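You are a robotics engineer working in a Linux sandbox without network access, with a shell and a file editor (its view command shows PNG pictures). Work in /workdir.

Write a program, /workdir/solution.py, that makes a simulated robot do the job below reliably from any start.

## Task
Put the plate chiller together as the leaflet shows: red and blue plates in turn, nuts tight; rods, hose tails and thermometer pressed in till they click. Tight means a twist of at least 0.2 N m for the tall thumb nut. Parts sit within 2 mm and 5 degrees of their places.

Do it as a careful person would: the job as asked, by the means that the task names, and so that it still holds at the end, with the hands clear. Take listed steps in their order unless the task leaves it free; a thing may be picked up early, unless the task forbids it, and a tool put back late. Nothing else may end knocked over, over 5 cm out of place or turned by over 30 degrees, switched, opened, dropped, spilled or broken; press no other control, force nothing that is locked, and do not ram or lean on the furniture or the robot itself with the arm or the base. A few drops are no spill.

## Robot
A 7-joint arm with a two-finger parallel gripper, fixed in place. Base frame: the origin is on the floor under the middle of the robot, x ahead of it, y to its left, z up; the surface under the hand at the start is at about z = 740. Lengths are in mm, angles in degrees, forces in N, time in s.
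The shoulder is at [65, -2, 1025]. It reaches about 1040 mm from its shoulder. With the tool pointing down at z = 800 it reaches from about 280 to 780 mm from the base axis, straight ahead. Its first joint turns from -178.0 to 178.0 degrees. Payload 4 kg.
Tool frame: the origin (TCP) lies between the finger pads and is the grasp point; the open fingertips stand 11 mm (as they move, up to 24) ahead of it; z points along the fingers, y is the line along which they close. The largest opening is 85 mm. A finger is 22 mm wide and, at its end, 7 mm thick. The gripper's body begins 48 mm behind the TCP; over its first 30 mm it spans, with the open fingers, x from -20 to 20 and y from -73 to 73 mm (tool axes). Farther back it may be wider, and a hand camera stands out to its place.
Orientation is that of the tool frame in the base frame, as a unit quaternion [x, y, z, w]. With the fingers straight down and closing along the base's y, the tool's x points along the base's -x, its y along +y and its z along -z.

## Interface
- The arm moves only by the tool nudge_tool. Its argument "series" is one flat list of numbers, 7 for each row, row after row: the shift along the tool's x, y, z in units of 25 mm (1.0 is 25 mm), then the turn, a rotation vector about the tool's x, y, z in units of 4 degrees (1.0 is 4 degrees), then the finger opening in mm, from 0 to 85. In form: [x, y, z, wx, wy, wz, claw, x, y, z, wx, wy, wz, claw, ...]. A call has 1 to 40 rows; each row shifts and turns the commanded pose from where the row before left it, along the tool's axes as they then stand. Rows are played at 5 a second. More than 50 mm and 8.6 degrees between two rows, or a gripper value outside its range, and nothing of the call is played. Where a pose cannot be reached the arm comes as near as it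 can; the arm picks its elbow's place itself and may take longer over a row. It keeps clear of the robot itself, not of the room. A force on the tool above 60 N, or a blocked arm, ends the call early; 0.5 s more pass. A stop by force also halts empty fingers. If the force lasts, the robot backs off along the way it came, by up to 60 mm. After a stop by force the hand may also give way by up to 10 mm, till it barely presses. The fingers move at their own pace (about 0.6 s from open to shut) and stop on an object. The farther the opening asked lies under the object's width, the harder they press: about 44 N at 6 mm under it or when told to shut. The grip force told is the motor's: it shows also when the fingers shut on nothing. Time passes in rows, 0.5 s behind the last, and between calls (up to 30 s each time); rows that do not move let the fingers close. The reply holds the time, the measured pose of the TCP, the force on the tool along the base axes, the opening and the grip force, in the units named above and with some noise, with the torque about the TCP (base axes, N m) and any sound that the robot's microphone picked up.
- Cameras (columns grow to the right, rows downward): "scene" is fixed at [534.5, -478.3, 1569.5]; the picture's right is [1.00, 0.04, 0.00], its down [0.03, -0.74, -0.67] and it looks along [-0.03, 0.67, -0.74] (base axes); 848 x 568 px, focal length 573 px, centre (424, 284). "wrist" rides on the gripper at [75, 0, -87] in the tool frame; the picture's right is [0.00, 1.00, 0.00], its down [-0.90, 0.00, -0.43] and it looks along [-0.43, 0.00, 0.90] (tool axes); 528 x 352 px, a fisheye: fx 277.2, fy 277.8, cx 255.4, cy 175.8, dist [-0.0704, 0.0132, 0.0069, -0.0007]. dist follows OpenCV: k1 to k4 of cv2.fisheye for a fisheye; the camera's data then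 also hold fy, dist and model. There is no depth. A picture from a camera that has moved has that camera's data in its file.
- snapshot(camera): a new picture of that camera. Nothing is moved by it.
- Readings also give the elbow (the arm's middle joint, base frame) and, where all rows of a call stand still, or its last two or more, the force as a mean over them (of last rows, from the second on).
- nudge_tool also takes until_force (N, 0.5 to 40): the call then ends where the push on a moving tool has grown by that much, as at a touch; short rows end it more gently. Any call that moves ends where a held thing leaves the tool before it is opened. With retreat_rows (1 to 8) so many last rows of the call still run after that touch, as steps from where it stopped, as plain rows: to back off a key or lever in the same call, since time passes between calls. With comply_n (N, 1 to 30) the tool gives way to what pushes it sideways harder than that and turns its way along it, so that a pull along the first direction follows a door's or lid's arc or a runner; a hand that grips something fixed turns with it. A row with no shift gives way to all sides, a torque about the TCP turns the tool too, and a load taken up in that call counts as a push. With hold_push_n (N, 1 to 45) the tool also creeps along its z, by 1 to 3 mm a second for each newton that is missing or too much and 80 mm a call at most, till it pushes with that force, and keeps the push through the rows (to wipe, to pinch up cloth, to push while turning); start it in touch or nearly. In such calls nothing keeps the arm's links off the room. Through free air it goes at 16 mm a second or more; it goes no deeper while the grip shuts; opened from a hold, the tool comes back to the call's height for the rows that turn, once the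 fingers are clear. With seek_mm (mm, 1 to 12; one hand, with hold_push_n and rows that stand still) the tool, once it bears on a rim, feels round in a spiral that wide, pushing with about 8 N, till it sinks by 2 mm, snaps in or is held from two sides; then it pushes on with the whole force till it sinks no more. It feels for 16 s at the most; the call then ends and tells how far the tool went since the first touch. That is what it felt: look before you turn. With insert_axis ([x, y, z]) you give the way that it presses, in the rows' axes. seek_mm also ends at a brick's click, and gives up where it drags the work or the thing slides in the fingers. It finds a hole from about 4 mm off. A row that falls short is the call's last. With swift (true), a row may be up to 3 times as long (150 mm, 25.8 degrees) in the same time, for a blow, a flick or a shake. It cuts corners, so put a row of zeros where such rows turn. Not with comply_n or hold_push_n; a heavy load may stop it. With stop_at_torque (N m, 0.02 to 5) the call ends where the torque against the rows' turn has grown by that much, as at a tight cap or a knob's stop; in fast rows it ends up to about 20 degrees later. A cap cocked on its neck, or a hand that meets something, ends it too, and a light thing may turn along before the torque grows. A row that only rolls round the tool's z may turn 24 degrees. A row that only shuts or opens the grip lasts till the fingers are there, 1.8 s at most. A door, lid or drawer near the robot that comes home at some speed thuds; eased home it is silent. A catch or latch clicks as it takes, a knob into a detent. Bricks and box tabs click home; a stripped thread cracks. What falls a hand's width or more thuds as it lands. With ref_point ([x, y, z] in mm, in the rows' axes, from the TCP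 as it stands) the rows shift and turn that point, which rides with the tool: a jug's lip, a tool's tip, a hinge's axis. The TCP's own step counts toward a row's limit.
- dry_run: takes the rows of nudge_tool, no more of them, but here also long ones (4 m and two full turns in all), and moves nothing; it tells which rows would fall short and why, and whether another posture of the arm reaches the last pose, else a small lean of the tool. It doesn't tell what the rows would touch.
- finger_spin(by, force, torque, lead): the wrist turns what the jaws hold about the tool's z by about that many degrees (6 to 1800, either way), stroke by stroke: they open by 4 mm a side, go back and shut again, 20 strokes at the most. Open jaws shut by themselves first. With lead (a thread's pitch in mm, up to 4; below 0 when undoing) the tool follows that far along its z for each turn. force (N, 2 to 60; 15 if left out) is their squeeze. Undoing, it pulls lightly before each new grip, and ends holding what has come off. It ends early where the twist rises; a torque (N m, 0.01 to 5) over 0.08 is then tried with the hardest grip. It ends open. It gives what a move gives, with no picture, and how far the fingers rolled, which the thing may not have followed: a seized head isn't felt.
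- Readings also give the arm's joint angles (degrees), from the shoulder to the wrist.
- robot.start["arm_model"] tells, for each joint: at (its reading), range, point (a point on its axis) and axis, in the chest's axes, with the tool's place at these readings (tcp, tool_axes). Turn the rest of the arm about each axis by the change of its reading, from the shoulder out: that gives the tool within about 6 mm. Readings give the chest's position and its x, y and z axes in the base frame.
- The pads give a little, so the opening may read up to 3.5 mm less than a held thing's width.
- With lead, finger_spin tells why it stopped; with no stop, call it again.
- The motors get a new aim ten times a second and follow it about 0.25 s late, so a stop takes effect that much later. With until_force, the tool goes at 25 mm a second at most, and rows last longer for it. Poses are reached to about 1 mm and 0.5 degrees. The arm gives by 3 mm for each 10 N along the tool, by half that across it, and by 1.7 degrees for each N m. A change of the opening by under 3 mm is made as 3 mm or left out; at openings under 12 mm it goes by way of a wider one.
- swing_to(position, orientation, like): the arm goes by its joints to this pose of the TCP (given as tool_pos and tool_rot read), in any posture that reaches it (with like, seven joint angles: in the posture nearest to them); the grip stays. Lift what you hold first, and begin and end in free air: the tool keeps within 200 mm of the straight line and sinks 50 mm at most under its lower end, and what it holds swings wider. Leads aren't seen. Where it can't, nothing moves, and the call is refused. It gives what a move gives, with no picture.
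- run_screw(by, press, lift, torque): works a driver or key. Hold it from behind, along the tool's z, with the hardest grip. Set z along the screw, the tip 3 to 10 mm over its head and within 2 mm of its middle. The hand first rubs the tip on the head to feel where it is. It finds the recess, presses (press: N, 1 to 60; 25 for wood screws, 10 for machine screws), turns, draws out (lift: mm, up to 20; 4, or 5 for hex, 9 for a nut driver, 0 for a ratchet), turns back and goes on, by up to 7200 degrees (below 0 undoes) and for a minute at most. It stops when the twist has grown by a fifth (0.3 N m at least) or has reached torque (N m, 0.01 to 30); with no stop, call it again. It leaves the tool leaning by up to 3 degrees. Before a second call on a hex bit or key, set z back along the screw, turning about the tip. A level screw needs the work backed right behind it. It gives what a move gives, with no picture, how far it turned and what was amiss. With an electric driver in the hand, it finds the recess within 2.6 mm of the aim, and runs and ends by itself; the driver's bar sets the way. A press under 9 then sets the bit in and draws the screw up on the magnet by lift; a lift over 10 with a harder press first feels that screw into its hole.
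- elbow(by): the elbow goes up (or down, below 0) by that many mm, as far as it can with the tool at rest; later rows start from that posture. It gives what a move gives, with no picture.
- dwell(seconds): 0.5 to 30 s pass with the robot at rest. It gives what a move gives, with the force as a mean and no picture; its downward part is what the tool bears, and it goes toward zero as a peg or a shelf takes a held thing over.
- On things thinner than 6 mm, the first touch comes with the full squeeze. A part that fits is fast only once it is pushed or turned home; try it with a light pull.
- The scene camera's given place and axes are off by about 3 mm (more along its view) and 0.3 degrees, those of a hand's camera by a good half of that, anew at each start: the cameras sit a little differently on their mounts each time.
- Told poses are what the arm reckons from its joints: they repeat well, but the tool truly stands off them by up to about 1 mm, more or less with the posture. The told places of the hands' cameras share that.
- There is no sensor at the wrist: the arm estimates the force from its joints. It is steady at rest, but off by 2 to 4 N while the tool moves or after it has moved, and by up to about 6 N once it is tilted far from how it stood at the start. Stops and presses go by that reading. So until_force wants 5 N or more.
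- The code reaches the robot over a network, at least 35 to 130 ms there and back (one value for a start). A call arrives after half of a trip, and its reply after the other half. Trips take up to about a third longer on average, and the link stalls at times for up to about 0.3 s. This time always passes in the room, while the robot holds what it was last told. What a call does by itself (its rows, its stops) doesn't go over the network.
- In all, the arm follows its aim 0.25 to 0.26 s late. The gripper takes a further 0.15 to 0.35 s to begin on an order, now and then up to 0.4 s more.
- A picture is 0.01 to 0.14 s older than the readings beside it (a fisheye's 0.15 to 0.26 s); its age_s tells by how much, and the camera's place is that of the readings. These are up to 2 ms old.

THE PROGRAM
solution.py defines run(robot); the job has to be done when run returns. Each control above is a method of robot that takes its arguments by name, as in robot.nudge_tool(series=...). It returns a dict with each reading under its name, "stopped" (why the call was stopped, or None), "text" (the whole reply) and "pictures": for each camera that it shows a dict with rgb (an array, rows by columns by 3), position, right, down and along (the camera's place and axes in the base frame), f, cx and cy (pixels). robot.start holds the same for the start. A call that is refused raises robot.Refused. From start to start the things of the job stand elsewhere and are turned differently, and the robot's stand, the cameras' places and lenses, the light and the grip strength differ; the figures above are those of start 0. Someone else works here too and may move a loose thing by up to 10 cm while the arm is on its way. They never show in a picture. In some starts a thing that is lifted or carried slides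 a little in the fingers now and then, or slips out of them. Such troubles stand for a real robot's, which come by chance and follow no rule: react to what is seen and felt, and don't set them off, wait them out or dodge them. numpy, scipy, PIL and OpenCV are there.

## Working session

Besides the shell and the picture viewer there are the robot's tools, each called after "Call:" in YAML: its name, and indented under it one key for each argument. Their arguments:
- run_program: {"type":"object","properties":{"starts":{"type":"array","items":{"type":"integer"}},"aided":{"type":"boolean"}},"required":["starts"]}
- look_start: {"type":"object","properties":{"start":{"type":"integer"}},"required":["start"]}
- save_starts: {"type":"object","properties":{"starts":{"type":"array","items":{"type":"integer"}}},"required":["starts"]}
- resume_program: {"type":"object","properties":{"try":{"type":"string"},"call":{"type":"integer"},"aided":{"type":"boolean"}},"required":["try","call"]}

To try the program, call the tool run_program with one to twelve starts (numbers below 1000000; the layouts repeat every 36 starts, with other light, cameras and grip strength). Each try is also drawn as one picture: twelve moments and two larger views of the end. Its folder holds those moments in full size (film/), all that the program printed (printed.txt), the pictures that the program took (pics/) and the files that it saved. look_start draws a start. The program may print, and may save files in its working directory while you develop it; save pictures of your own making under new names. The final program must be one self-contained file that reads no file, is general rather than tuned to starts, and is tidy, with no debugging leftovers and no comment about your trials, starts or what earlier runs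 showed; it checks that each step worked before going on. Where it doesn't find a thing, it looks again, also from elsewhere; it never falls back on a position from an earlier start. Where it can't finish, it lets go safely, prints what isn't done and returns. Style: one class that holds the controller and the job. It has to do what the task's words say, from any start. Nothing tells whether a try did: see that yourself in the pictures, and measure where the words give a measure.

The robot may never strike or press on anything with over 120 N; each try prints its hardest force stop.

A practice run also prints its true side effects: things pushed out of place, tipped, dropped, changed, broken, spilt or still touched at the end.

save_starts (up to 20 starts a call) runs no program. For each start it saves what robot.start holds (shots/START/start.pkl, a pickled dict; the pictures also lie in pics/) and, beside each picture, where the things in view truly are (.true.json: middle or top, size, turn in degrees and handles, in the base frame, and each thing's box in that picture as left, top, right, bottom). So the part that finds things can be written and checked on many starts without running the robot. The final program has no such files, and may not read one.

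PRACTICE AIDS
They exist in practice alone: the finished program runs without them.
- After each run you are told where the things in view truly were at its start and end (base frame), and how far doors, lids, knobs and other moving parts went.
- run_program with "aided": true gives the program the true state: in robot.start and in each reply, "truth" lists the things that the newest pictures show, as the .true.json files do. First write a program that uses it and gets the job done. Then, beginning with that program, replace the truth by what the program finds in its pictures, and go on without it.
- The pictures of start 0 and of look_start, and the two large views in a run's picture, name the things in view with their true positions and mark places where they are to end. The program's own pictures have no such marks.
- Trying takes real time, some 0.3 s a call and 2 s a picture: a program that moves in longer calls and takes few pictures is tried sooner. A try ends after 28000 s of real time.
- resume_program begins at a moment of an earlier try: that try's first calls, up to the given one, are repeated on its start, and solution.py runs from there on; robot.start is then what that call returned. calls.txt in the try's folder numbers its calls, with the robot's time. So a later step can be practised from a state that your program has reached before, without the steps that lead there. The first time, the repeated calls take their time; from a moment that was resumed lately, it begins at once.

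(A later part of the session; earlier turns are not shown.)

```bash
cd /workdir/dev; cat src/30_see.py
```

```text
    # ---- Seeing

    def develop(self, picture, pos, axes, opening):
        """A wrist picture with its shades and the pixels that the hand leaves free."""
        rgb = picture['rgb']
        tone = np.log(cv2.GaussianBlur(rgb.astype(np.float32), (0, 0), 1.0) + 8).reshape(-1, 3)
        colour = np.stack([tone[:, 0] - tone[:, 1], tone[:, 2] - tone[:, 1], tone[:, 1]], 1)
        green = (colour[:, 0] < -0.08) & (colour[:, 1] < 0) & (colour[:, 1] > -0.25) & (colour[:, 2] > 4)
        if green.mean() > 0.05 or self.table_colour is None:
            self.table_colour = np.median(colour[green], 0)
        view = SimpleNamespace(eye=np.array(picture['position']), fx=picture['f'], fy=picture['fy'], cx=picture['cx'],
                               cy=picture['cy'], dist=list(picture['dist']), shades=shades(rgb, self.table_colour),
                               lens=np.array([picture['right'], picture['down'], picture['along']]).T)
        rows, columns = np.indices(rgb.shape[:2])
        view.free = np.uint8(np.hypot(columns - view.cx, rows - view.cy) < 0.97 * view.fx)
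        self.paint(view, view.free, [points @ axes.T + pos for points in hand_pieces(round(opening))[:9]], 0)
        return view

    def paint(self, view, image, point_sets, value):
        for points in point_sets:
            hull = cv2.convexHull(np.int32(np.round(project(view, self.mount, points))))
            cv2.fillConvexPoly(image, hull, value)

    def free_pixels(self, view, covering):
        free = view.free.copy()
        for part in covering:
            self.paint(view, free, [points @ part.axes.T + part.pos for points in pieces(part.kind)], 0)
        return cv2.erode(free, np.ones((3, 3), np.uint8)).astype(np.float32)

    def merged(self, views, shade, points, covering=()):
        """A shade at a sheet of points, merged over the views."""
        total, weights = np.zeros(points.shape[:2], np.float32), np.full(points.shape[:2], 1e-9, np.float32)
        for view in views:
            pixels = np.float32(project(view, self.mount, points))
            ray = camera_pose(view, self.mount)[0] - points
            weight = cv2.remap(self.free_pixels(view, covering), pixels, None, cv2.INTER_LINEAR)
            weight *= (400 * ray[..., 2] / (ray ** 2).sum(-1)) ** 3
            total += weight * cv2.remap(view.shades[shade], pixels, None, cv2.INTER_LINEAR)
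            weights += weight
        return total / weights

    def overhead(self, views, shade, height, window, cell, covering=()):
        """A shade on a level plane within the window (x, y, x, y)."""
        return self.merged(views, shade, plane(window, height, cell), covering)

    def measure_lines(self, part, view, reach, covering):
        """Where the picture shows the part's lines: their points, directions across, places that way, clearness."""
        eye = camera_pose(view, self.mount)[0]
        lines = outline(part, eye)
        local = np.concatenate([line[0] for line in lines])
        index = np.concatenate([np.full(len(line[0]), i) for i, line in enumerate(lines)])
        points = local @ part.axes.T + part.pos
        pixels = project(view, self.mount, points)
        along = project(view, self.mount, points + np.concatenate([line[1] for line in lines]) @ part.axes.T) - pixels
        across = unit(along) @ [[0, 1], [-1, 0]]
        sight = points + unit(eye - points) * np.r_[1.5, 3:90:4][:, None, None]
        seen = (sample(self.free_pixels(view, covering), pixels) > 0.9) & (gap(sight, part).min(0) > -0.25)
        for other in self.parts:
            if other is not part and other is not self.held and level_distance(other.pos, part.pos) < 130:
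                seen &= gap(sight, other).min(0) > -1.0
        steps = np.arange(-reach - 0.5, reach + 0.6, 0.5)
        zoom = max(1.0, 190 / np.linalg.norm(eye - centre(part)))
        probes = pixels[:, None] + zoom * steps[:, None] * across[:, None]
        strength = np.zeros(probes.shape[:2])
        for shade, cord in {line[2:] for line in lines}:
            use = seen & np.isin(index, [i for i, line in enumerate(lines) if line[2:] == (shade, cord)])
            side = across[use, None] * (max(1.5, 2.5 * view.fx / np.linalg.norm(eye - part.pos)) if cord else 1.0)

            def rise(name):
                return sample(view.shades[name], probes[use] - side) - sample(view.shades[name], probes[use] + side)

            if cord:
                image = view.shades[shade]
                strength[use] = (2 * sample(image, probes[use]) - sample(image, probes[use] - side)
                                 - sample(image, probes[use] + side))
            elif shade == 'any':
                strength[use] = np.sqrt(rise('light') ** 2 + 4 * rise('u') ** 2 + 4 * rise('v') ** 2)
            else:
                strength[use] = rise(shade)
        inner = strength[:, 1:-1]
        peaks = (inner >= strength[:, :-2]) & (inner > strength[:, 2:])
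        best = np.argmax(peaks * np.sqrt(np.maximum(inner, 0)) * np.exp(-(steps[1:-1] / reach) ** 2), 1) + 1
        rows = np.arange(len(best))
        before, peak, after = (strength[rows, best + i] for i in (-1, 0, 1))
        offset = steps[best] + 0.25 * np.clip((after - before) / (2 * peak - before - after + 1e-9), -1, 1)
        clear = np.clip(peak / 0.15 - 0.2, 0, 1) * peaks[rows, best - 1]
        return local[seen], across[seen] / zoom, (offset + (pixels * across).sum(1) / zoom)[seen], clear[seen]

    def fit(self, part, views, doubt=(5, 5, 0, 0, 0, 5), reach=(5, 3, 2, 2), covering=(), riders=(), calibrate=False):
        """Shifts and turns the part and its riders, each way within its doubt, till their lines lie on the pictures'."""
        scale = np.r_[doubt, np.array([3, 3, 3, 0.3, 0.3, 0.3]) * calibrate]
        group = [(member, member.pos, member.axes) for member in (part, *riders)]
        hub, mount, loose = centre(part), self.mount, np.flatnonzero(scale)

        def shifted(points, change):
            return hub + change[:3] * scale[:3] + (points - hub) @ turn(change[3:6] * scale[3:6]).T

        def misses(change):
            lens = mount + change[6:] * scale[6:]
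            return np.concatenate([(project(view, lens, shifted(points, change)) * across).sum(1) - found
                                   for view, points, across, found, _ in lines])

        change, part.match = np.zeros(12), 0.0
        for pixels in reach:
            lines = [(view, local @ axes.T + pos, *rest) for view, (member, pos, axes) in product(views, group)
                     for local, *rest in [self.measure_lines(member, view, pixels, covering)]]
            clear = np.concatenate([line[4] for line in lines])
            if len(clear) < 12:
                return 0.0
            miss = misses(change)
            slopes = np.stack([(misses(change + 0.01 * np.eye(12)[i]) - miss) / 0.01 for i in loose], 1)
            step = np.zeros(len(loose))
            for _ in range(5):
                weight = 0.4 * clear / (1 + ((miss + slopes @ step) / (0.3 * pixels)) ** 2) ** 2
                step = -np.linalg.solve(slopes.T * weight @ slopes + np.eye(len(loose)),
                                        slopes.T * weight @ miss + change[loose])
            change[loose] += step
            self.mount = mount + change[6:] * scale[6:]
            for member, pos, axes in group:
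                member.pos, member.axes = shifted(pos, change), turn(change[3:6] * scale[3:6]) @ axes
        part.match = float(np.sum(clear * np.exp(-(misses(change) / 0.9) ** 2)) / (len(clear) + 6))
        return part.match

    def views_of(self, place, views, count=3):
        """The nearest views that show the place."""
        showing = [view for view in views if sample(view.free, project(view, self.mount, place[None]))[0]]
        return sorted(showing, key=lambda view: np.linalg.norm(camera_pose(view, self.mount)[0] - place))[:count]

    def candidates(self, kind, colour, views, window, covering, count, rest, support):
        """Places where the part's shade has its shape: score, place, heading."""
        tilt, anchor = rest
        cell = 3.0 if kind in ('base', 'block', 'cover') else 2.0

        def lying(yaw):
            return resting(kind, np.zeros(2), yawed(yaw) @ turn([0, tilt, 0]), support, colour, anchor)

        image = self.overhead(views, SHADES.get(kind, colour), point_of(lying(0), 0, 0, anchor)[2], window, cell, covering)
        best, best_yaw = np.zeros(image.shape, np.float32), np.zeros(image.shape)
        for yaw in range(0, 180, 4) if kind in BOXES else range(0, 360, 20) if tilt % 180 else [0]:
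            score = cv2.filter2D(image, -1, stencil(lying(yaw), cell), borderType=cv2.BORDER_CONSTANT)
            best_yaw[score > best] = yaw
            best = np.maximum(best, score)
        best *= self.on_table(window, cell)
        for _ in range(count):
            _, score, _, (column, row) = cv2.minMaxLoc(best)
            if score > LEAST_SCORE[kind]:
                yield score, window[:2] + cell * np.array([column, row]), best_yaw[row, column]
            cv2.circle(best, (column, row), int((60 if kind in BOXES else 20) / cell), 0, -1)

    def find(self, kind, colour, views, window, count=1, rests=None, support=TABLE, covering=None):
        """Up to so many parts of a kind in the window that are not known yet, best first."""
        covering = self.parts if covering is None else covering
        found = []
        for tilt, anchor in rests or RESTS[kind]:
            round_from_above = kind not in BOXES and not tilt % 180
            turns = 1 if round_from_above else {'block': 2, 'rod': 2, 'tail': 2, 'nut': 8, 'thermometer': 12}.get(kind, 1)
            shifts = {'block': (0, -12, 12), 'rod': (0, -8, 8)}.get(kind, (0,))
            for score, place, yaw in self.candidates(kind, colour, views, window, covering, count + 1, (tilt, anchor), support):
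                near = self.views_of(np.r_[place, support + 15], views)
                trials = [resting(kind, place + shift * yawed(yaw)[:2, 0], yawed(yaw + 360 * i / turns) @ turn([0, tilt, 0]),
                                  support, colour, anchor) for i, shift in product(range(turns), shifts)]
                for part in trials if near else []:
                    if kind == 'thermometer':
                        self.fit(part, near, (5, 5, 0, 0, 0, 15), (8, 5, 3), covering)
                    self.fit(part, near, (4, 4, 0, 0, 0, 0 if round_from_above else 10), covering=covering)
                part = max(trials, key=lambda trial: trial.match)
                part.score = score
                if part.match > LEAST_MATCH[kind] and not self.is_known(part):
                    found.append(part)
        result = []
        for part in sorted(found, key=lambda part: -part.score * part.match):
            if all(level_distance(centre(part), centre(other)) > (50 if kind in BOXES else 18) for other in result):
                result.append(part)
        return result[:count]

    def fit_askew(self, part, views):
        """Fits a part that may lie at any height and slant."""
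        self.fit(part, views, (6, 6, 8, 10, 10, 10), (8, 5, 3) if part.kind in BOXES else (5, 3))
        return self.fit(part, views, (2, 2, 3, 4, 4, 4), (3, 2, 2))

    def is_known(self, part):
        return any(other.kind == part.kind and other.colour == part.colour
                   and np.linalg.norm(centre(other) - centre(part)) < 6 for other in self.parts)

    def unexplained(self, view, part):
        """The view with the part's tint only, and blind where a known thing could show that tint too."""
        tint, layers = TINTS.get(part.kind, part.colour), []
        for other in self.parts:
            alike = other.kind == 'leaflet' or tint == TINTS.get(other.kind, other.colour) and other.kind != 'rack'
            alike |= tint == 'grey' and other.kind in ('base', 'plate')
            for index, points in enumerate(pieces(other.kind)):
                ground = 2 * (index < len(BOXES['cover'])) if other.kind == 'cover' else int(not alike)
                layers.append((points @ other.axes.T + other.pos, ground))
        grounds = np.ones_like(view.free)
        for points, ground in sorted(layers, key=lambda layer: layer[0][:, 2].max()):
            self.paint(view, grounds, [points], ground)
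        shade, light, black = view.shades[tint].copy(), view.shades['light'], grounds * view.free == 2
        if tint == 'grey' and black.any():
            shade[black] *= np.clip((light[black] / np.median(light[black]) - 1.2) / 0.4, 0, 1)
        return SimpleNamespace(**{**vars(view), 'shades': {'tint': shade},
                                  'free': cv2.erode(view.free * (grounds > 0), np.ones((3, 3)))})

    def stands_out(self, part, views):
        """How much more of the unexplained tint there is on the part than beside it."""
        inside, beside = (self.merged(views, 'tint', (points @ part.axes.T + centre(part))[None]).mean()
                          for points in probes(part.kind, part.colour)[:2])
        return inside - 0.7 * beside

    def blots(self, part, views, window):
        """The places in the window that show most of the unexplained tint."""
        size = np.abs(probes(part.kind, part.colour)[0]).max()
        image = np.max([gaussian_filter(self.overhead(views, 'tint', TABLE + height, window, 4.0), size / 10)
                        for height in (10, 40, 70)], 0) * self.on_table(window, 4.0)
        least = max(0.4 * image.max(), 0.01)
        for _ in range(3):
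            _, score, _, spot = cv2.minMaxLoc(image)
            if score > least:
                yield window[:2] + 4.0 * np.array(spot)
            cv2.circle(image, spot, int(size / 3), 0, -1)

    def hunt(self, part, views, place):
        """Poses near the place, at any height and slant, in which the part covers the tint and is clear of the rest."""
        inside, beside, body = probes(part.kind, part.colour)
        size, cell, random = np.abs(body).max(), 3.0, np.random.default_rng(part.misses)
        grid = np.stack([plane(around(place, 1.4 * size + 20), z, cell) for z in np.arange(TABLE - 6, TABLE + 135, cell)], 2)
        tint = np.stack([self.merged(views, 'tint', grid[:, :, level]) for level in range(grid.shape[2])], 2)
        solid = grid[..., 2] < TABLE - 1
        for other in self.parts:
            if level_distance(other.pos, place) < 2 * size + 200:
                solid |= gap(grid, other) < -1.5

        def mean_at(volume, points):
            index = np.int32(np.round((hubs[..., None, :] + points @ np.swapaxes(axes, -1, -2) - grid[0, 0, 0]) / cell))
            x, y, z = np.moveaxis(np.clip(index, 0, np.array(volume.shape)[[1, 0, 2]] - 1), -1, 0)
            return volume[y, x, z].mean(-1)

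        count = 6000
        angles = np.c_[random.uniform(0, 360, count), random.choice([tilt for tilt, _ in RESTS[part.kind]], count),
                       random.uniform(0, 360, count) * random.integers(0, 2, count)]
        axes = Rotation.from_euler('ZYX', angles, degrees=True).as_matrix()[:, None]
        hubs = np.c_[random.normal(place, size / 5 + 3, (count, 2)), TABLE + random.uniform(0, 100, count)][:, None]
        for share, keep in ((0.25, 100), (0.2, 60), (0.15, 40), (0.1, 24), (0.07, 16), (0.05, 10), (0.03, 8), (0.02, 8)):
            soft = gaussian_filter(tint, 0.4 * share * size / cell)
            scores = mean_at(soft, inside) - 0.7 * mean_at(soft, beside) - 2 * soft.max() * mean_at(solid, body)
            best = np.argsort(-scores.max(1))[:keep]
            hubs, axes = (poses[best, scores[best].argmax(1), None] for poses in (hubs, axes))
            steps = random.normal(0, 1, (keep, 40, 6)) * np.linspace(0, 0.6 * share, 40)[:, None]
            hubs = hubs + steps[..., :3] * (size + 20)
            axes = Rotation.from_rotvec(1.5 * steps[..., 3:].reshape(-1, 3)).as_matrix().reshape(keep, 40, 3, 3) @ axes
        flips = [np.eye(3)] + [turn([180, 0, 0])] * (part.kind not in BOXES)
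        return [thing(part.kind, hub - pose @ flip @ middle(part.kind), pose @ flip, part.colour)
                for hub, pose in zip(hubs[:, 0], axes[:, 0]) for flip in flips]

    def clearance(self, part):
        """How far the part is from touching anything; below zero where it would be inside something."""
        points = surface(part)
        gaps = np.min([points[:, 2] - TABLE] + [gap(points, other) for other in self.parts], 0)
        return min(gaps.min(), 0) if part.axes[2, 2] < 0.97 else max(gaps.min(), 0) or np.percentile(gaps, 30).clip(max=0)

    def on_table(self, window, cell):
        mask = np.zeros(plane(window, 0, cell).shape[:2], np.uint8)
        cv2.fillConvexPoly(mask, np.int32((self.table_outline - window[:2]) / cell), 1)
        return cv2.dilate(mask, np.ones((7, 7), np.uint8))

    def find_table(self, views):
        window = around(self.shoulder, 1000)
        green = np.uint8(self.overhead(views, 'table', TABLE, window, 5.0) > 0.6)
        green = cv2.morphologyEx(cv2.morphologyEx(green, cv2.MORPH_OPEN, np.ones((3, 3))), cv2.MORPH_CLOSE, np.ones((9, 9)))
        border = max(cv2.findContours(green, cv2.RETR_EXTERNAL, cv2.CHAIN_APPROX_NONE)[0], key=cv2.contourArea)
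        self.table_outline = cv2.convexHull(border)[:, 0] * 5.0 + window[:2]

    def table_window(self):
        return np.r_[self.table_outline.min(0) - 30, self.table_outline.max(0) + 30]

    def find_leaflet(self, views):
        """The leaflet, by its lower edge: a long pale strip with the table before it and at both ends."""
        window, cell = self.table_window(), 4.0
        pale = self.overhead(views, 'grey', TABLE + 8, window, cell)
        green = self.overhead(views, 'table', TABLE + 8, window, cell)
        grid = np.stack(np.meshgrid(*[np.arange(-62, 63) * cell] * 2), -1)
        best = (0, None)
        for yaw in range(0, 360, 2):
            x, y = np.moveaxis(grid @ yawed(yaw)[:2, :2], -1, 0)
            strip = (abs(x) < 210) & (y > 2) & (y < 26)
            front = (abs(x) < 210) & (y < -2) & (y > -18)
            ends = (abs(x) > 216) & (abs(x) < 240) & (abs(y) < 20)
            score = (cv2.filter2D(pale, -1, np.float32(strip / strip.sum()))
                     * cv2.filter2D(green, -1, np.float32(front / front.sum() + 0.5 * ends / ends.sum())))
            _, top, _, spot = cv2.minMaxLoc(score)
            if top > best[0]:
                best = top, thing('leaflet', np.r_[window[:2] + cell * np.array(spot), TABLE], yawed(yaw) @ turn([-28.7, 0, 0]))
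        leaflet = best[1]
        leaflet.score = best[0]
        self.fit(leaflet, self.views_of(leaflet.pos, views), (8, 8, 0, 0, 0, 3), (8, 5, 3, 2))
        return leaflet
```

```bash
cd /workdir/dev; cat src/40_look.py
```

```text
    # ---- Looking about

    def look(self):
        self.read(self.robot.dwell(seconds=0.5))
        return self.develop(self.robot.snapshot(camera='wrist')['pictures']['wrist'], self.pos, self.axes, self.opening)

    def look_at(self, place, twist=0, distance=220.0, aside=0.0):
        """A picture of the place from above, with the camera's side turned about that far from outwards."""
        azimuth = heading(place - self.shoulder)
        leaflets = [part for part in self.parts if part.kind == 'leaflet']
        for farther, turned, lean in sorted(product((0, 60, 120), range(-135, 136, 45), (0, 15, 30, 45)),
                                            key=lambda way: way[0] + abs(way[1] - twist) + 2 * way[2]):
            axes = facing(azimuth + turned, lean)
            eye = place - axes @ ((distance + farther) * np.array([-0.24, 0, 0.97]) + [0, aside, 0])
            pos = self.within_reach(eye - axes @ CAMERA_AT, axes)
            if (np.linalg.norm(pos + axes @ CAMERA_AT - eye) < 50 and self.posture(pos, axes) is not None
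                    and self.room(pos, axes, 85, self.load()) > 20 and pos[2] > TABLE + 90
                    and all(gap(np.linspace(place, eye, 80), leaflet).min() > 5 for leaflet in leaflets)):
                self.travel(pos, axes, None if self.held else 85)
                return self.look()
        raise RuntimeError('there is no free view of the place')

    def sector(self):
        """The directions from the arm's column between which the scene camera shows the green table."""
        view = self.robot.start['pictures']['scene']
        angles, radii = np.meshgrid(np.arange(-170, 171.0), np.arange(250, 800, 10.0))
        points = self.shoulder * [1, 1, 0] + np.stack([radii * np.cos(np.radians(angles)), radii * np.sin(np.radians(angles)),
                                                       np.full_like(radii, TABLE)], -1)
        x, y, z = np.moveaxis((points - view['position']) @ np.array([view['right'], view['down'], view['along']]).T, -1, 0)
        pixels = np.stack([x, y], -1) * view['f'] / np.maximum(z, 1e-3)[..., None] + [view['cx'], view['cy']]
        red, green, blue = (sample(cv2.blur(view['rgb'][..., i].astype(np.float32), (3, 3)), pixels) for i in range(3))
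        table = cv2.erode(np.uint8((green > 1.12 * red) & (green > 1.03 * blue) & (green > 30)), np.ones((3, 3))) > 0
        return np.percentile(angles[table], [1, 99]) if table.sum() > 500 else np.array([-80.0, 80.0])

    def overview(self, shift=0.0):
        """Pictures of the whole table from high up, in an outer and an inner arc."""
        low, high = self.table_sector
        views = []
        for out, height, lean, angles in ((630, 1180, 28, np.linspace(high - 18, low + 18, 4)),
                                          (400, 1150, 18, np.linspace(low + 28, high - 28, 3))):
            for angle in angles + shift:
                axes = facing(angle, lean)
                pos = self.shoulder * [1, 1, 0] + yawed(angle) @ [out, 0, height] - axes @ CAMERA_AT
                if self.table_outline is None and not views:
                    self.swing(pos, axes)
                self.travel(pos, axes, None if self.held else 85)
                views.append(self.look())
        return views

    def survey(self):
        """Finds the leaflet and the kit, and how the wrist camera sits on its mount."""
        self.table_sector = self.sector()
        self.base = self.block = self.cover = None
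        views = self.overview()
        self.find_table(views)
        self.parts = [self.find_leaflet(views)]
        for shift in (12, -12, None):
            if self.cover is None and not self.take_stock(views, KIT[:1]):
                views += self.calibrate()
            missing = self.take_stock(views)
            if not missing or shift is None:
                break
            views += self.overview(shift)
        if missing:
            print('Not seen so far:', ', '.join(missing))
        if self.base is None or self.cover is None:
            raise RuntimeError('the base or the pressure plate is not to be seen')

    def take_stock(self, views, kit=KIT):
        """Adds the parts of the kit that are not known yet; tells which are still missing."""
        missing = []
        for kind, colour, count in kit:
            def lacking():
                return count - sum(part.kind == kind and part.colour == colour for part in self.parts)

            self.parts += self.in_block(kind, views)[:lacking()]
            for rests in (RESTS.get(kind)[:1], RESTS[kind]):
                if lacking():
                    self.parts += self.find(kind, colour, views, self.table_window(), lacking(), rests,
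                                            RACK_TOP if kind == 'plate' else TABLE)
            if lacking():
                missing.append(name_of(kind, colour))
            elif kind in ('base', 'block', 'cover'):
                setattr(self, kind, next(part for part in self.parts if part.kind == kind))
        self.parts = [part for part in self.parts if part.kind != 'rack']
        for colour in SOCKETS:
            plates = [part for part in self.parts if part.kind == 'plate' and part.colour == colour]
            if plates:
                ends = max(product(plates, plates), key=lambda pair: level_distance(pair[0].pos, pair[1].pos))
                self.parts.append(resting('rack', (ends[0].pos + ends[1].pos) / 2, plates[0].axes, TABLE, colour))
        return missing

    def in_block(self, kind, views):
        """The rods or the thermometer that stand in holes of the block and are not known yet, best first."""
        found = [thing(kind, point_of(self.block, *hole), self.block.axes) for hole in BLOCK_HOLES.get(kind, []) if self.block]
        for part in found:
            near = self.views_of(centre(part), views)
            if near:
                self.fit(part, near, (1.5, 1.5, 0, 0, 0, 0) if kind == 'rod' else (4, 4, 1, 2, 2, 0))
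        return sorted((part for part in found if part.match > LEAST_MATCH[kind] and not self.is_known(part)),
                      key=lambda part: -part.match)

    def calibrate(self):
        """Looks at the pressure plate from three sides; what the views disagree on is the camera's offset."""
        for _ in range(3):
            views = [self.look_at(self.cover.pos, twist, distance) for twist, distance in ((-90, 215), (0, 280), (90, 215))]
            mount = self.mount
            if self.fit(self.cover, views, reach=(8, 6, 4, 3, 2, 2), calibrate=True) > 0.5:
                return views
            self.mount = mount
            self.search(self.cover)
        raise RuntimeError('the views of the pressure plate do not agree')

    def confirm(self, part, view, riders=()):
        """Sharpens the place of the part and its riders from a new picture, if it is still about where it was."""
        before = thing(part.kind, part.pos, part.axes)
        round_from_above = abs(part.axes[2, 2]) > 0.99 and part.kind not in BOXES
        doubt = (3, 3, 0, 0, 0, 0 if round_from_above else 1 if riders else 4)
        for reach in ((5, 3, 2, 2), (10, 7, 4, 3, 2, 2)):
            match = self.fit(part, [view], doubt, reach, [self.held] if self.held else [], riders)
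            if match > LEAST_MATCH[part.kind] and np.linalg.norm(part.pos - before.pos) < 6:
                return True
            self.carry_along(part, before, riders)
        return False

    def search(self, part):
        """Finds a part again that was moved or dropped: first around its last place, then on the whole table."""
        place = np.r_[centre(part)[:2], TABLE + 15]
        self.parts = [other for other in self.parts if other is not part]
        try:
            views = self.views_round(place, 290)
            found = self.find_anywhere(part, views, around(place, 230))
            if found is None:
                views += self.overview(part.misses % 3 * 8 - 8)
                found = self.find_anywhere(part, views, self.table_window())
            if found is not None and level_distance(centre(found), place) > 90:
                place = centre(found)
                found = self.find_anywhere(found, self.views_round(place, 250), around(place, 130))
            if found is None:
                part.misses += 1
                raise RuntimeError(f'a {name_of(part.kind, part.colour)} is not to be seen')
            part.pos, part.axes, part.match, part.seen = found.pos, found.axes, found.match, True
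        finally:
            self.parts.append(part)

    def views_round(self, place, distance):
        """Pictures of a place from both sides, as far as the camera gets there."""
        views = []
        for twist in (-70, 70):
            try:
                views.append(self.look_at(place, twist, distance))
            except RuntimeError:
                self.back_off()
        return views

    def find_anywhere(self, part, views, window):
        """The best find of a lost part: on the table, in the block, or anyhow on other things."""
        kind, colour = part.kind, part.colour
        if self.block is not None:
            self.refind_block(views)
        odd = [self.unexplained(view, part) for view in views]
        found = self.find(kind, colour, views, window, 2) + self.in_block(kind, views)
        found += self.find(kind, colour, views, window, 2, support=RACK_TOP, covering=[]) if kind == 'plate' else []
        for trial in found:
            trial.score = 1.25 * trial.match * self.stands_out(trial, odd)
        for place in self.blots(part, odd, window):
            near = self.views_of(np.r_[place, TABLE + 40], views, 4)
            for trial in self.hunt(part, [self.unexplained(view, part) for view in near], place) if near else []:
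                if self.fit_askew(trial, near) > 0.8 * LEAST_MATCH[kind]:
                    trial.score = trial.match * self.stands_out(trial, odd) / max(1, abs(self.clearance(trial)) / 3)
                    found.append(trial)
        found = [trial for trial in found if trial.score > 0.06 and not self.is_known(trial)]
        return max(found, key=lambda trial: trial.score, default=None)

    def refind_block(self, views):
        others = [part for part in self.parts if part.kind == 'leaflet']
        for block in self.find('block', None, views, around(self.block.pos, 230), covering=others):
            self.carry_along(self.block, block, [part for part in self.parts if part.kind in BLOCK_HOLES and not part.fixed
                                                 and gap(part.pos + UP, self.block) < 0])

    def carry_along(self, holder, now, riders):
        """Moves the holder to its new pose, and what rides on it likewise."""
        rotation, origin = turn(turn_vector(now.axes @ holder.axes.T)), holder.pos
        for part in [holder] + [rider for rider in riders if rider is not holder]:
            part.pos, part.axes = now.pos + rotation @ (part.pos - origin), rotation @ part.axes

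    def sight_chiller(self, view):
        """Sharpens where the chiller stands; if it is not there any more, finds it again and tells so."""
        riders = [part for part in self.parts if part.fixed]
        showing = [part for part in riders if part.kind in ('cover', 'nut')]
        before = thing('base', self.base.pos, self.base.axes)
        there = self.confirm(self.base, view, showing)
        now = thing('base', self.base.pos, self.base.axes)
        self.carry_along(self.base, before, showing)
        if not there:
            views = [self.look_at(self.base.pos, 0, 330, aside) for aside in (-120, 120)]
            covering = [part for part in self.parts if part.kind == 'leaflet']
            found = self.find('base', None, views, around(now.pos, 280), covering=covering)
            if not found:
                raise RuntimeError('the base is not to be seen')
            now = found[0]
            now.axes = now.axes @ yawed(0 if now.axes[:, 0] @ before.axes[:, 0] > 0 else 180)
        self.carry_along(self.base, now, riders)
        return there

    def sight_cover(self):
        """Measures from two sides how the pressure plate lies on the stack."""
        views = [self.look_at(self.cover.pos, twist, 200) for twist in (-90, 90)]
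        if self.sight_chiller(views[0]):
            self.fit(self.base, views, (2, 2, 0, 0, 0, 1), riders=[self.cover])
            self.fit(self.base, views, (1, 1, 0, 0, 0, 1))
            self.fit(self.cover, views, (1.5, 1.5, 2, 0, 0, 1))

    def sight_hold(self, view):
        """Measures how the part sits in the fingers, where it may have slid down."""
        part = self.held
        doubt = HOLD_DOUBT[part.kind]
        trials = [thing(part.kind, part.pos - slide * UP, part.axes, part.colour) for slide in range(0, 19, 3)]
        for trial in trials:
            self.fit(trial, [view], doubt)
        best = max(trials, key=lambda trial: trial.match - 0.002 * np.linalg.norm(trial.pos - part.pos))
        part.match = best.match
        if best.match > 0.2:
            part.pos, part.axes = best.pos, best.axes
            self.hold(part)
```

```bash
cd /workdir/dev; cat src/50_grip.py
```

```text
    # ---- Gripping

    def rated(self, part, pos, axes, width, cost):
        """The grip at that pose with the opening to come with, or None where there is no room or reach for it."""
        joints = self.posture(pos, axes)
        if joints is None:
            return None
        ignore = [part] + [other for other in self.parts if other.kind == 'rack' and part.kind == 'plate']
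        need = 1.5 + 1.5 * part.misses
        for spare in (3.5,) if part.kind == 'plate' else (16, 9, 7):
            room = self.room(pos, axes, width + spare, ignore=ignore)
            if room > need:
                room = min([room, self.room(pos, axes, width, ignore=ignore)]
                           + [self.room(pos - back * axes[:, 2], axes, width + spare, ignore=ignore) for back in (20, 45, 70)])
            if room > need:
                cost += 0.6 * max(0, 10 - room) + 0.5 * (16 - spare)
                cost += abs(joints[6]) / 50 + abs(joints[4]) / 40 + max(0, 30 - joints[5]) / 8
                return SimpleNamespace(pos=pos, axes=axes, width=width, opening=width + spare, cost=cost)
        return None

    def end_grips(self, part):
        """Grips from the part's upper end, with which it can be put in its place; the best first."""
        width, deepest, shallowest, most = END_GRIPS[part.kind]
        grips = []
        for slants in ([0], [slant for slant in (-8, 8, -16, 16) if abs(slant) <= most]):
            for turned, slant in product(range(0, 360, 180 if part.kind == 'plate' else 15), slants):
                axes = part.axes @ facing(turned, slant)
                for tips in np.arange(deepest, shallowest + 0.1, 2):
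                    pos = point_of(part, 0, 0, tips + 8) - axes[:, 2] * (fingertip(width) - 8)
                    cost = tips - deepest + abs(slant) / 4 + (part.kind == 'cover') * abs(wrap(turned, 180)) / 5
                    grip = self.rated(part, pos, axes, width, cost)
                    if grip is not None:
                        grips.append(grip)
                        break
            if grips:
                break
        return sorted(grips, key=lambda grip: grip.cost)

    def side_grips(self, part):
        """Grips across a round part that close level, with the fingers upright or leaning; the best first."""
        level = abs(part.axes[2, 2]) > 0.98
        yaws = range(0, 360, 20) if level else heading(part.axes[:, 2]) + np.array([0, 180])
        leans = (-45, -30, 0, 25, 35, 45, 55) if level else range(-50, 56, 5)
        grips = []
        for (rank, (width, along)), yaw, lean in product(enumerate(SIDE_GRIPS[part.kind][:1 if level else 2]), yaws, leans):
            place, axes = point_of(part, 0, 0, along), facing(yaw, lean)
            sin, cos = np.sin(np.radians(abs(lean))), np.cos(np.radians(lean))
            deepest = min(place[2] - surface(part)[:, 2].min() - 1.8, 17)
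            for depth in (deepest, 0.7 * deepest):
                across = max(0, 11 - depth / (sin + cos)) * min(1, abs(lean) / 30)
                pos = place - axes @ [-np.sign(lean) * across, 0, fingertip(width) - (depth - (11 - across) * sin) / cos]
                grip = self.rated(part, pos, axes, width, abs(lean) / 10 + deepest - depth + 5 * rank)
                if grip is not None:
                    grips.append(grip)
                    break
        return sorted(grips, key=lambda grip: grip.cost)

    def cramped_grips(self, part):
        """Steep grips on a part that lies close to other things, the best first; also along a tail, by its collar's crown."""
        grips = []
        for flip, lean, x in product((0, 180), (0, -12, 12), (0, -4, 4, -8, 8)):
            for (width, along), y in product(SIDE_GRIPS[part.kind], (0, -2, 2)):
                place, axes = point_of(part, 0, 0, along), facing(heading(part.axes[:, 2]) + flip, lean)
                depth = min(place[2] - surface(part)[:, 2].min() - 1.8, 17) - (11 + x * np.sign(lean)) * abs(lean) / 57
                if width > 13 or x * (axes[:, 0] @ part.axes[:, 2]) * (along - 21) <= 0:
                    cost = abs(x) / 3 + abs(y) + abs(lean) / 5 + abs(along - 21) / 10
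                    grips.append(self.rated(part, place - axes @ [x, y, fingertip(width) - depth], axes, width, cost))
            if part.kind == 'tail':
                axes = part.axes @ turn([90, 0, 0])
                axes = turn(axes[:, 1] * (lean + np.degrees(np.arctan2(-axes[2, 0], -axes[2, 2])))) @ axes @ yawed(flip)
                pos = point_of(part, 0, 0, 20) - axes @ [0.75 * x, 0, fingertip(16) + 5.5]
                grips.append(self.rated(part, pos, axes, 16, 3 + abs(x) / 4 + abs(lean) / 5))
        return sorted(filter(None, grips), key=lambda grip: grip.cost)

    def working_grips(self, part):
        """Grips with which the part can be put in its place, the best first; a lying rod is taken aslant."""
        grips = self.end_grips(part)
        if part.kind == 'rod' and not grips:
            return [grip for grip in self.side_grips(part) if abs(slant_in(grip, part)) > 128]
        return grips

    def take(self, part, grip):
        """Comes up to the part, looks once more from close by, grips it and lifts it."""
        way = grip.axes[:, 2]
        local = (surface(part) - grip.pos) @ grip.axes
        back = fingertip(grip.width) - local[abs(local[:, 0]) < 25, 2].min() + 12
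        on_part = (grip.pos - part.pos) @ part.axes, part.axes.T @ grip.axes
        wide = max(grip.opening, 66) if part.kind == 'plate' else grip.opening
        self.travel(self.within_reach(grip.pos - way * (back + 22), grip.axes), grip.axes, wide)
        short = self.feel(self.within_reach(grip.pos - way * back, grip.axes))
        if not self.confirm(part, self.look()) or short > 3:
            part.seen = False
            raise RuntimeError(f'the {name_of(part.kind, part.colour)} is not where it was')
        pos, axes = point_of(part, *on_part[0]), part.axes @ on_part[1]
        self.move(pos - way * (back - 4), axes)
        if wide > grip.opening:
            self.feel(pos + max(0, 751.5 - pos[2] + fingertip(grip.width)) * UP)
            self.jaws(grip.opening)
        under = hand_points(pos, axes, grip.width)[:, 2].min() - surface(part)[:, 2].min()
        flat = part.kind in ('plate', 'rod') and 0 < under < 3
        short = self.feel(pos - 5 * UP, 5.0, 3.0) - 5 if flat else self.feel(pos)
        if short > (9 if part.kind == 'plate' and not flat else 3):
            part.seen, part.misses = False, part.misses + 1
            raise RuntimeError(f'the fingers met something beside the {name_of(part.kind, part.colour)}')
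        self.jaws(0)
        if not -4 < self.opening - grip.width < 2.5:
            part.seen, part.misses = False, part.misses + 1
            self.jaws(grip.opening)
            raise RuntimeError(f'the fingers missed the {name_of(part.kind, part.colour)}')
        self.centre_in_jaws(part)
        part.misses = 0
        self.move(*self.eased(self.aim + 20 * UP, self.aim_axes), step=10)

    def centre_in_jaws(self, part):
        """The closing jaws bring the part to their middle and square to their pads."""
        across = self.axes[:, 1]
        hub = centre(part)
        if part.kind == 'plate':
            square = np.cross(part.axes[:, 1], across) * np.sign(part.axes[:, 1] @ across)
        elif abs(part.axes[:, 2] @ across) > 0.7:
            square, hub = np.zeros(3), point_of(part, 0, 0, 20)
        else:
            square = np.cross(across, part.axes[:, 2]) * (part.axes[:, 2] @ across)
        rotation = turn(np.degrees(square))
        part.pos = hub + rotation @ (part.pos - hub) - across * ((hub - self.pos) @ across)
        part.axes = rotation @ part.axes
        self.hold(part)

    def free_spots(self, part):
        """Bare places on the table where the arm works well, the nearest to the part first."""
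        spots = self.shoulder * [1, 1, 0] + np.array(list(product(range(-700, 701, 25), range(-700, 701, 25), [TABLE + 6])))
        out = np.hypot(*(spots - self.shoulder)[:, :2].T)
        spots = spots[(out > 300) & (out < 660)]
        border = np.float32(self.table_outline)
        spots = spots[[cv2.pointPolygonTest(border, (float(x), float(y)), True) > 70 for x, y, _ in spots]]
        for other in self.parts:
            if other is not part:
                spots = spots[gap(spots, other) > (70 if other.kind == 'leaflet' else 38)]
            if other.kind == 'leaflet':
                spots = spots[(spots - other.pos) @ other.axes[:, 1] < 0]
        return sorted(spots, key=lambda spot: level_distance(spot, part.pos))[:120]

    def plan_turn(self, part):
        """A grip, and a pose to set the part down from, after which it is easier to take by its upper end; or None."""
        def easy(trial):
            if self.end_grips(trial) or part.axes[2, 2] < -0.5 < trial.axes[2, 2]:
                return True
            return part.kind != 'thermometer' and any(abs(slant_in(grip, trial)) > 128 for grip in self.side_grips(trial))

        grips, ways = self.side_grips(part), []
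        for rank, tilt in enumerate(SET_DOWN_TILTS[part.kind]):
            tilting = [(grip.cost + abs(lean) / 10 + 18 * rank, grip, lean)
                       for grip, side in product(grips, (1, -1) if tilt else (1,))
                       for lean in [wrap(side * (180 - tilt) - slant_in(grip, part))] if -50.5 < lean < 55.5]
            ways += sorted(tilting, key=lambda way: way[0])[:6]
        ways += [(grip.cost + 20, grip, np.degrees(np.arcsin(grip.axes[2, 0]))) for grip in self.cramped_grips(part)[:3]]
        spots = self.free_spots(part)
        others, self.parts = self.parts, [other for other in self.parts if other is not part]
        try:
            for _, grip, lean in sorted(ways, key=lambda way: way[0]):
                at, held_axes = (part.pos - grip.pos) @ grip.axes, grip.axes.T @ part.axes
                for spot, turned in product(spots, (0, 30, -30, 60, -60, 90, -90, 135, -135, 180)):
                    axes = facing(heading(grip.axes[:, 0]) + turned, lean)
                    trial = resting(part.kind, spot, axes @ held_axes, TABLE, part.colour)
                    pos = trial.pos - axes @ at
                    fall = max(0, TABLE + 1.3 - hand_points(pos, axes, grip.width)[:, 2].min())
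                    if fall > (7 if part.axes[2, 2] < -0.5 else 0.5):
                        break
                    pos = pos + fall * UP
                    if self.posture(pos, axes) is not None and all(
                            self.room(pos + shift, axes, grip.width + 16) > 10
                            for shift in (0, 25 * UP, -40 * axes[:, 2])) and easy(trial):
                        return grip, pos, axes
        finally:
            self.parts = others
        return None

    def turn_round(self, part, grip, pos, axes):
        """Sets a part down elsewhere or stands it up, to grip it anew."""
        self.take(part, grip)
        self.travel(self.within_reach(pos + 24 * UP, axes), axes, floor=TABLE + 20)
        self.set_down(pos)

    def set_down(self, pos):
        part, width = self.held, self.opening
        self.feel(pos - 3 * UP, 5.0, 3.0)
        self.move(self.pos + 0.3 * UP)
        self.jaws(width + 16)
        self.move(self.within_reach(self.aim - 40 * self.aim_axes[:, 2], self.aim_axes), step=15)
        tilt = min((rest[0] for rest in RESTS[part.kind]), key=lambda rest: abs(rest - angle_between(part.axes[:, 2], UP)))
        lies = resting(part.kind, centre(part), yawed(heading(part.axes[:, 2])) @ turn([0, tilt, 0]), TABLE)
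        part.pos, part.axes = lies.pos, lies.axes

    def draw_in(self, plates):
        """Slides plates that are out of reach along their rack, while the other plates still weigh the rack down."""
        def lacking(plate):
            return next((length for length in range(0, 300, 6)
                         if level_distance(plate.pos + length * inwards(plate), self.shoulder) < 718), 0)

        def inwards(plate):
            return plate.axes[:, 1] * np.sign(plate.axes[:, 1] @ (self.shoulder - plate.pos))

        far = [plate for plate in plates if level_distance(plate.pos, self.shoulder) > 722]
        for plate in sorted(far, key=lacking):
            way = inwards(plate)
            ahead = [(other.pos - plate.pos) @ way - RACK_PITCH for other in plates
                     if (other.pos - plate.pos) @ way > 20 and abs((other.pos - plate.pos) @ plate.axes[:, 0]) < 170]
            length = min([max(map(lacking, far))] + ahead)
            if length > min(lacking(plate), 30) - 1:
                self.slide(plate, way, length)

    def slide(self, plate, way, length):
        """Pulls a plate along by its far edge, with fingers that lean outwards and rise a little."""
        if not self.confirm(plate, self.look_at(plate.pos)):
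            plate.seen = False
            raise RuntimeError('the gasket plate is not where it was')
        ignore = [plate] + [part for part in self.parts if part.kind == 'rack' or part.kind == 'plate']
        for lean, side in product((15, 22, 29, 36, 42), (1, -1)):
            axes = facing(heading(-side * way), side * lean)
            touch = plate.pos - way * (28 + 5 * np.tan(np.radians(lean))) - 2.5 * UP - axes @ [-11 * side, 0, fingertip(60)]
            stops = [touch - 6 * way + 30 * UP, touch - 6 * way, touch + length * way + 2 * UP]
            if all(self.posture(pos, axes) is not None and self.room(pos, axes, 60, ignore=ignore) > 5 for pos in stops):
                self.travel(stops[0], axes, 60)
                if self.feel(stops[1]) < 3:
                    plate.pos = plate.pos + way * max(0, length - self.feel(stops[2], 10.0, 5.0))
                self.move(self.aim - 4 * way + 8 * UP)
                self.move(self.aim + 30 * UP)
                return

    def fetch(self, kind, colour):
        """Ends with such a part in the hand, held so that it can be put in its place."""
        part = None
        for _ in range(6):
            loose = [other for other in self.parts if other.kind == kind and colour in (None, other.colour) and not other.fixed]
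            for other in loose:
                if not other.seen:
                    self.search(other)
            loose.sort(key=lambda other: (other is not part, level_distance(other.pos, self.shoulder)))
            for other in loose:
                for grip in self.working_grips(other):
                    return self.take(other, grip)
            if not loose:
                self.find_missing(kind, colour)
            elif kind == 'plate':
                self.draw_nearer(loose[0])
            else:
                part, plan = next(((other, plan) for other in loose if kind in SIDE_GRIPS
                                   for plan in [self.plan_turn(other)] if plan), (loose[0], None))
                if plan is None:
                    part.seen, part.misses = False, 0
                    raise RuntimeError(f'there is no way to grip the {name_of(kind, part.colour)}')
                self.turn_round(part, *plan)
        raise RuntimeError(f'no {name_of(kind, colour)} could be taken')

    def find_missing(self, kind, colour):
        """Looks over the whole table, and on top of things, for a part that has not been seen yet."""
        for _, tint, count in (entry for entry in KIT if entry[0] == kind and colour in (None, entry[1])):
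            if sum(part.kind == kind and part.colour == tint for part in self.parts) < count:
                part = resting(kind, (self.block or self.base).pos, np.eye(3), TABLE - 60, tint)
                part.seen = False
                return self.search(part)
```

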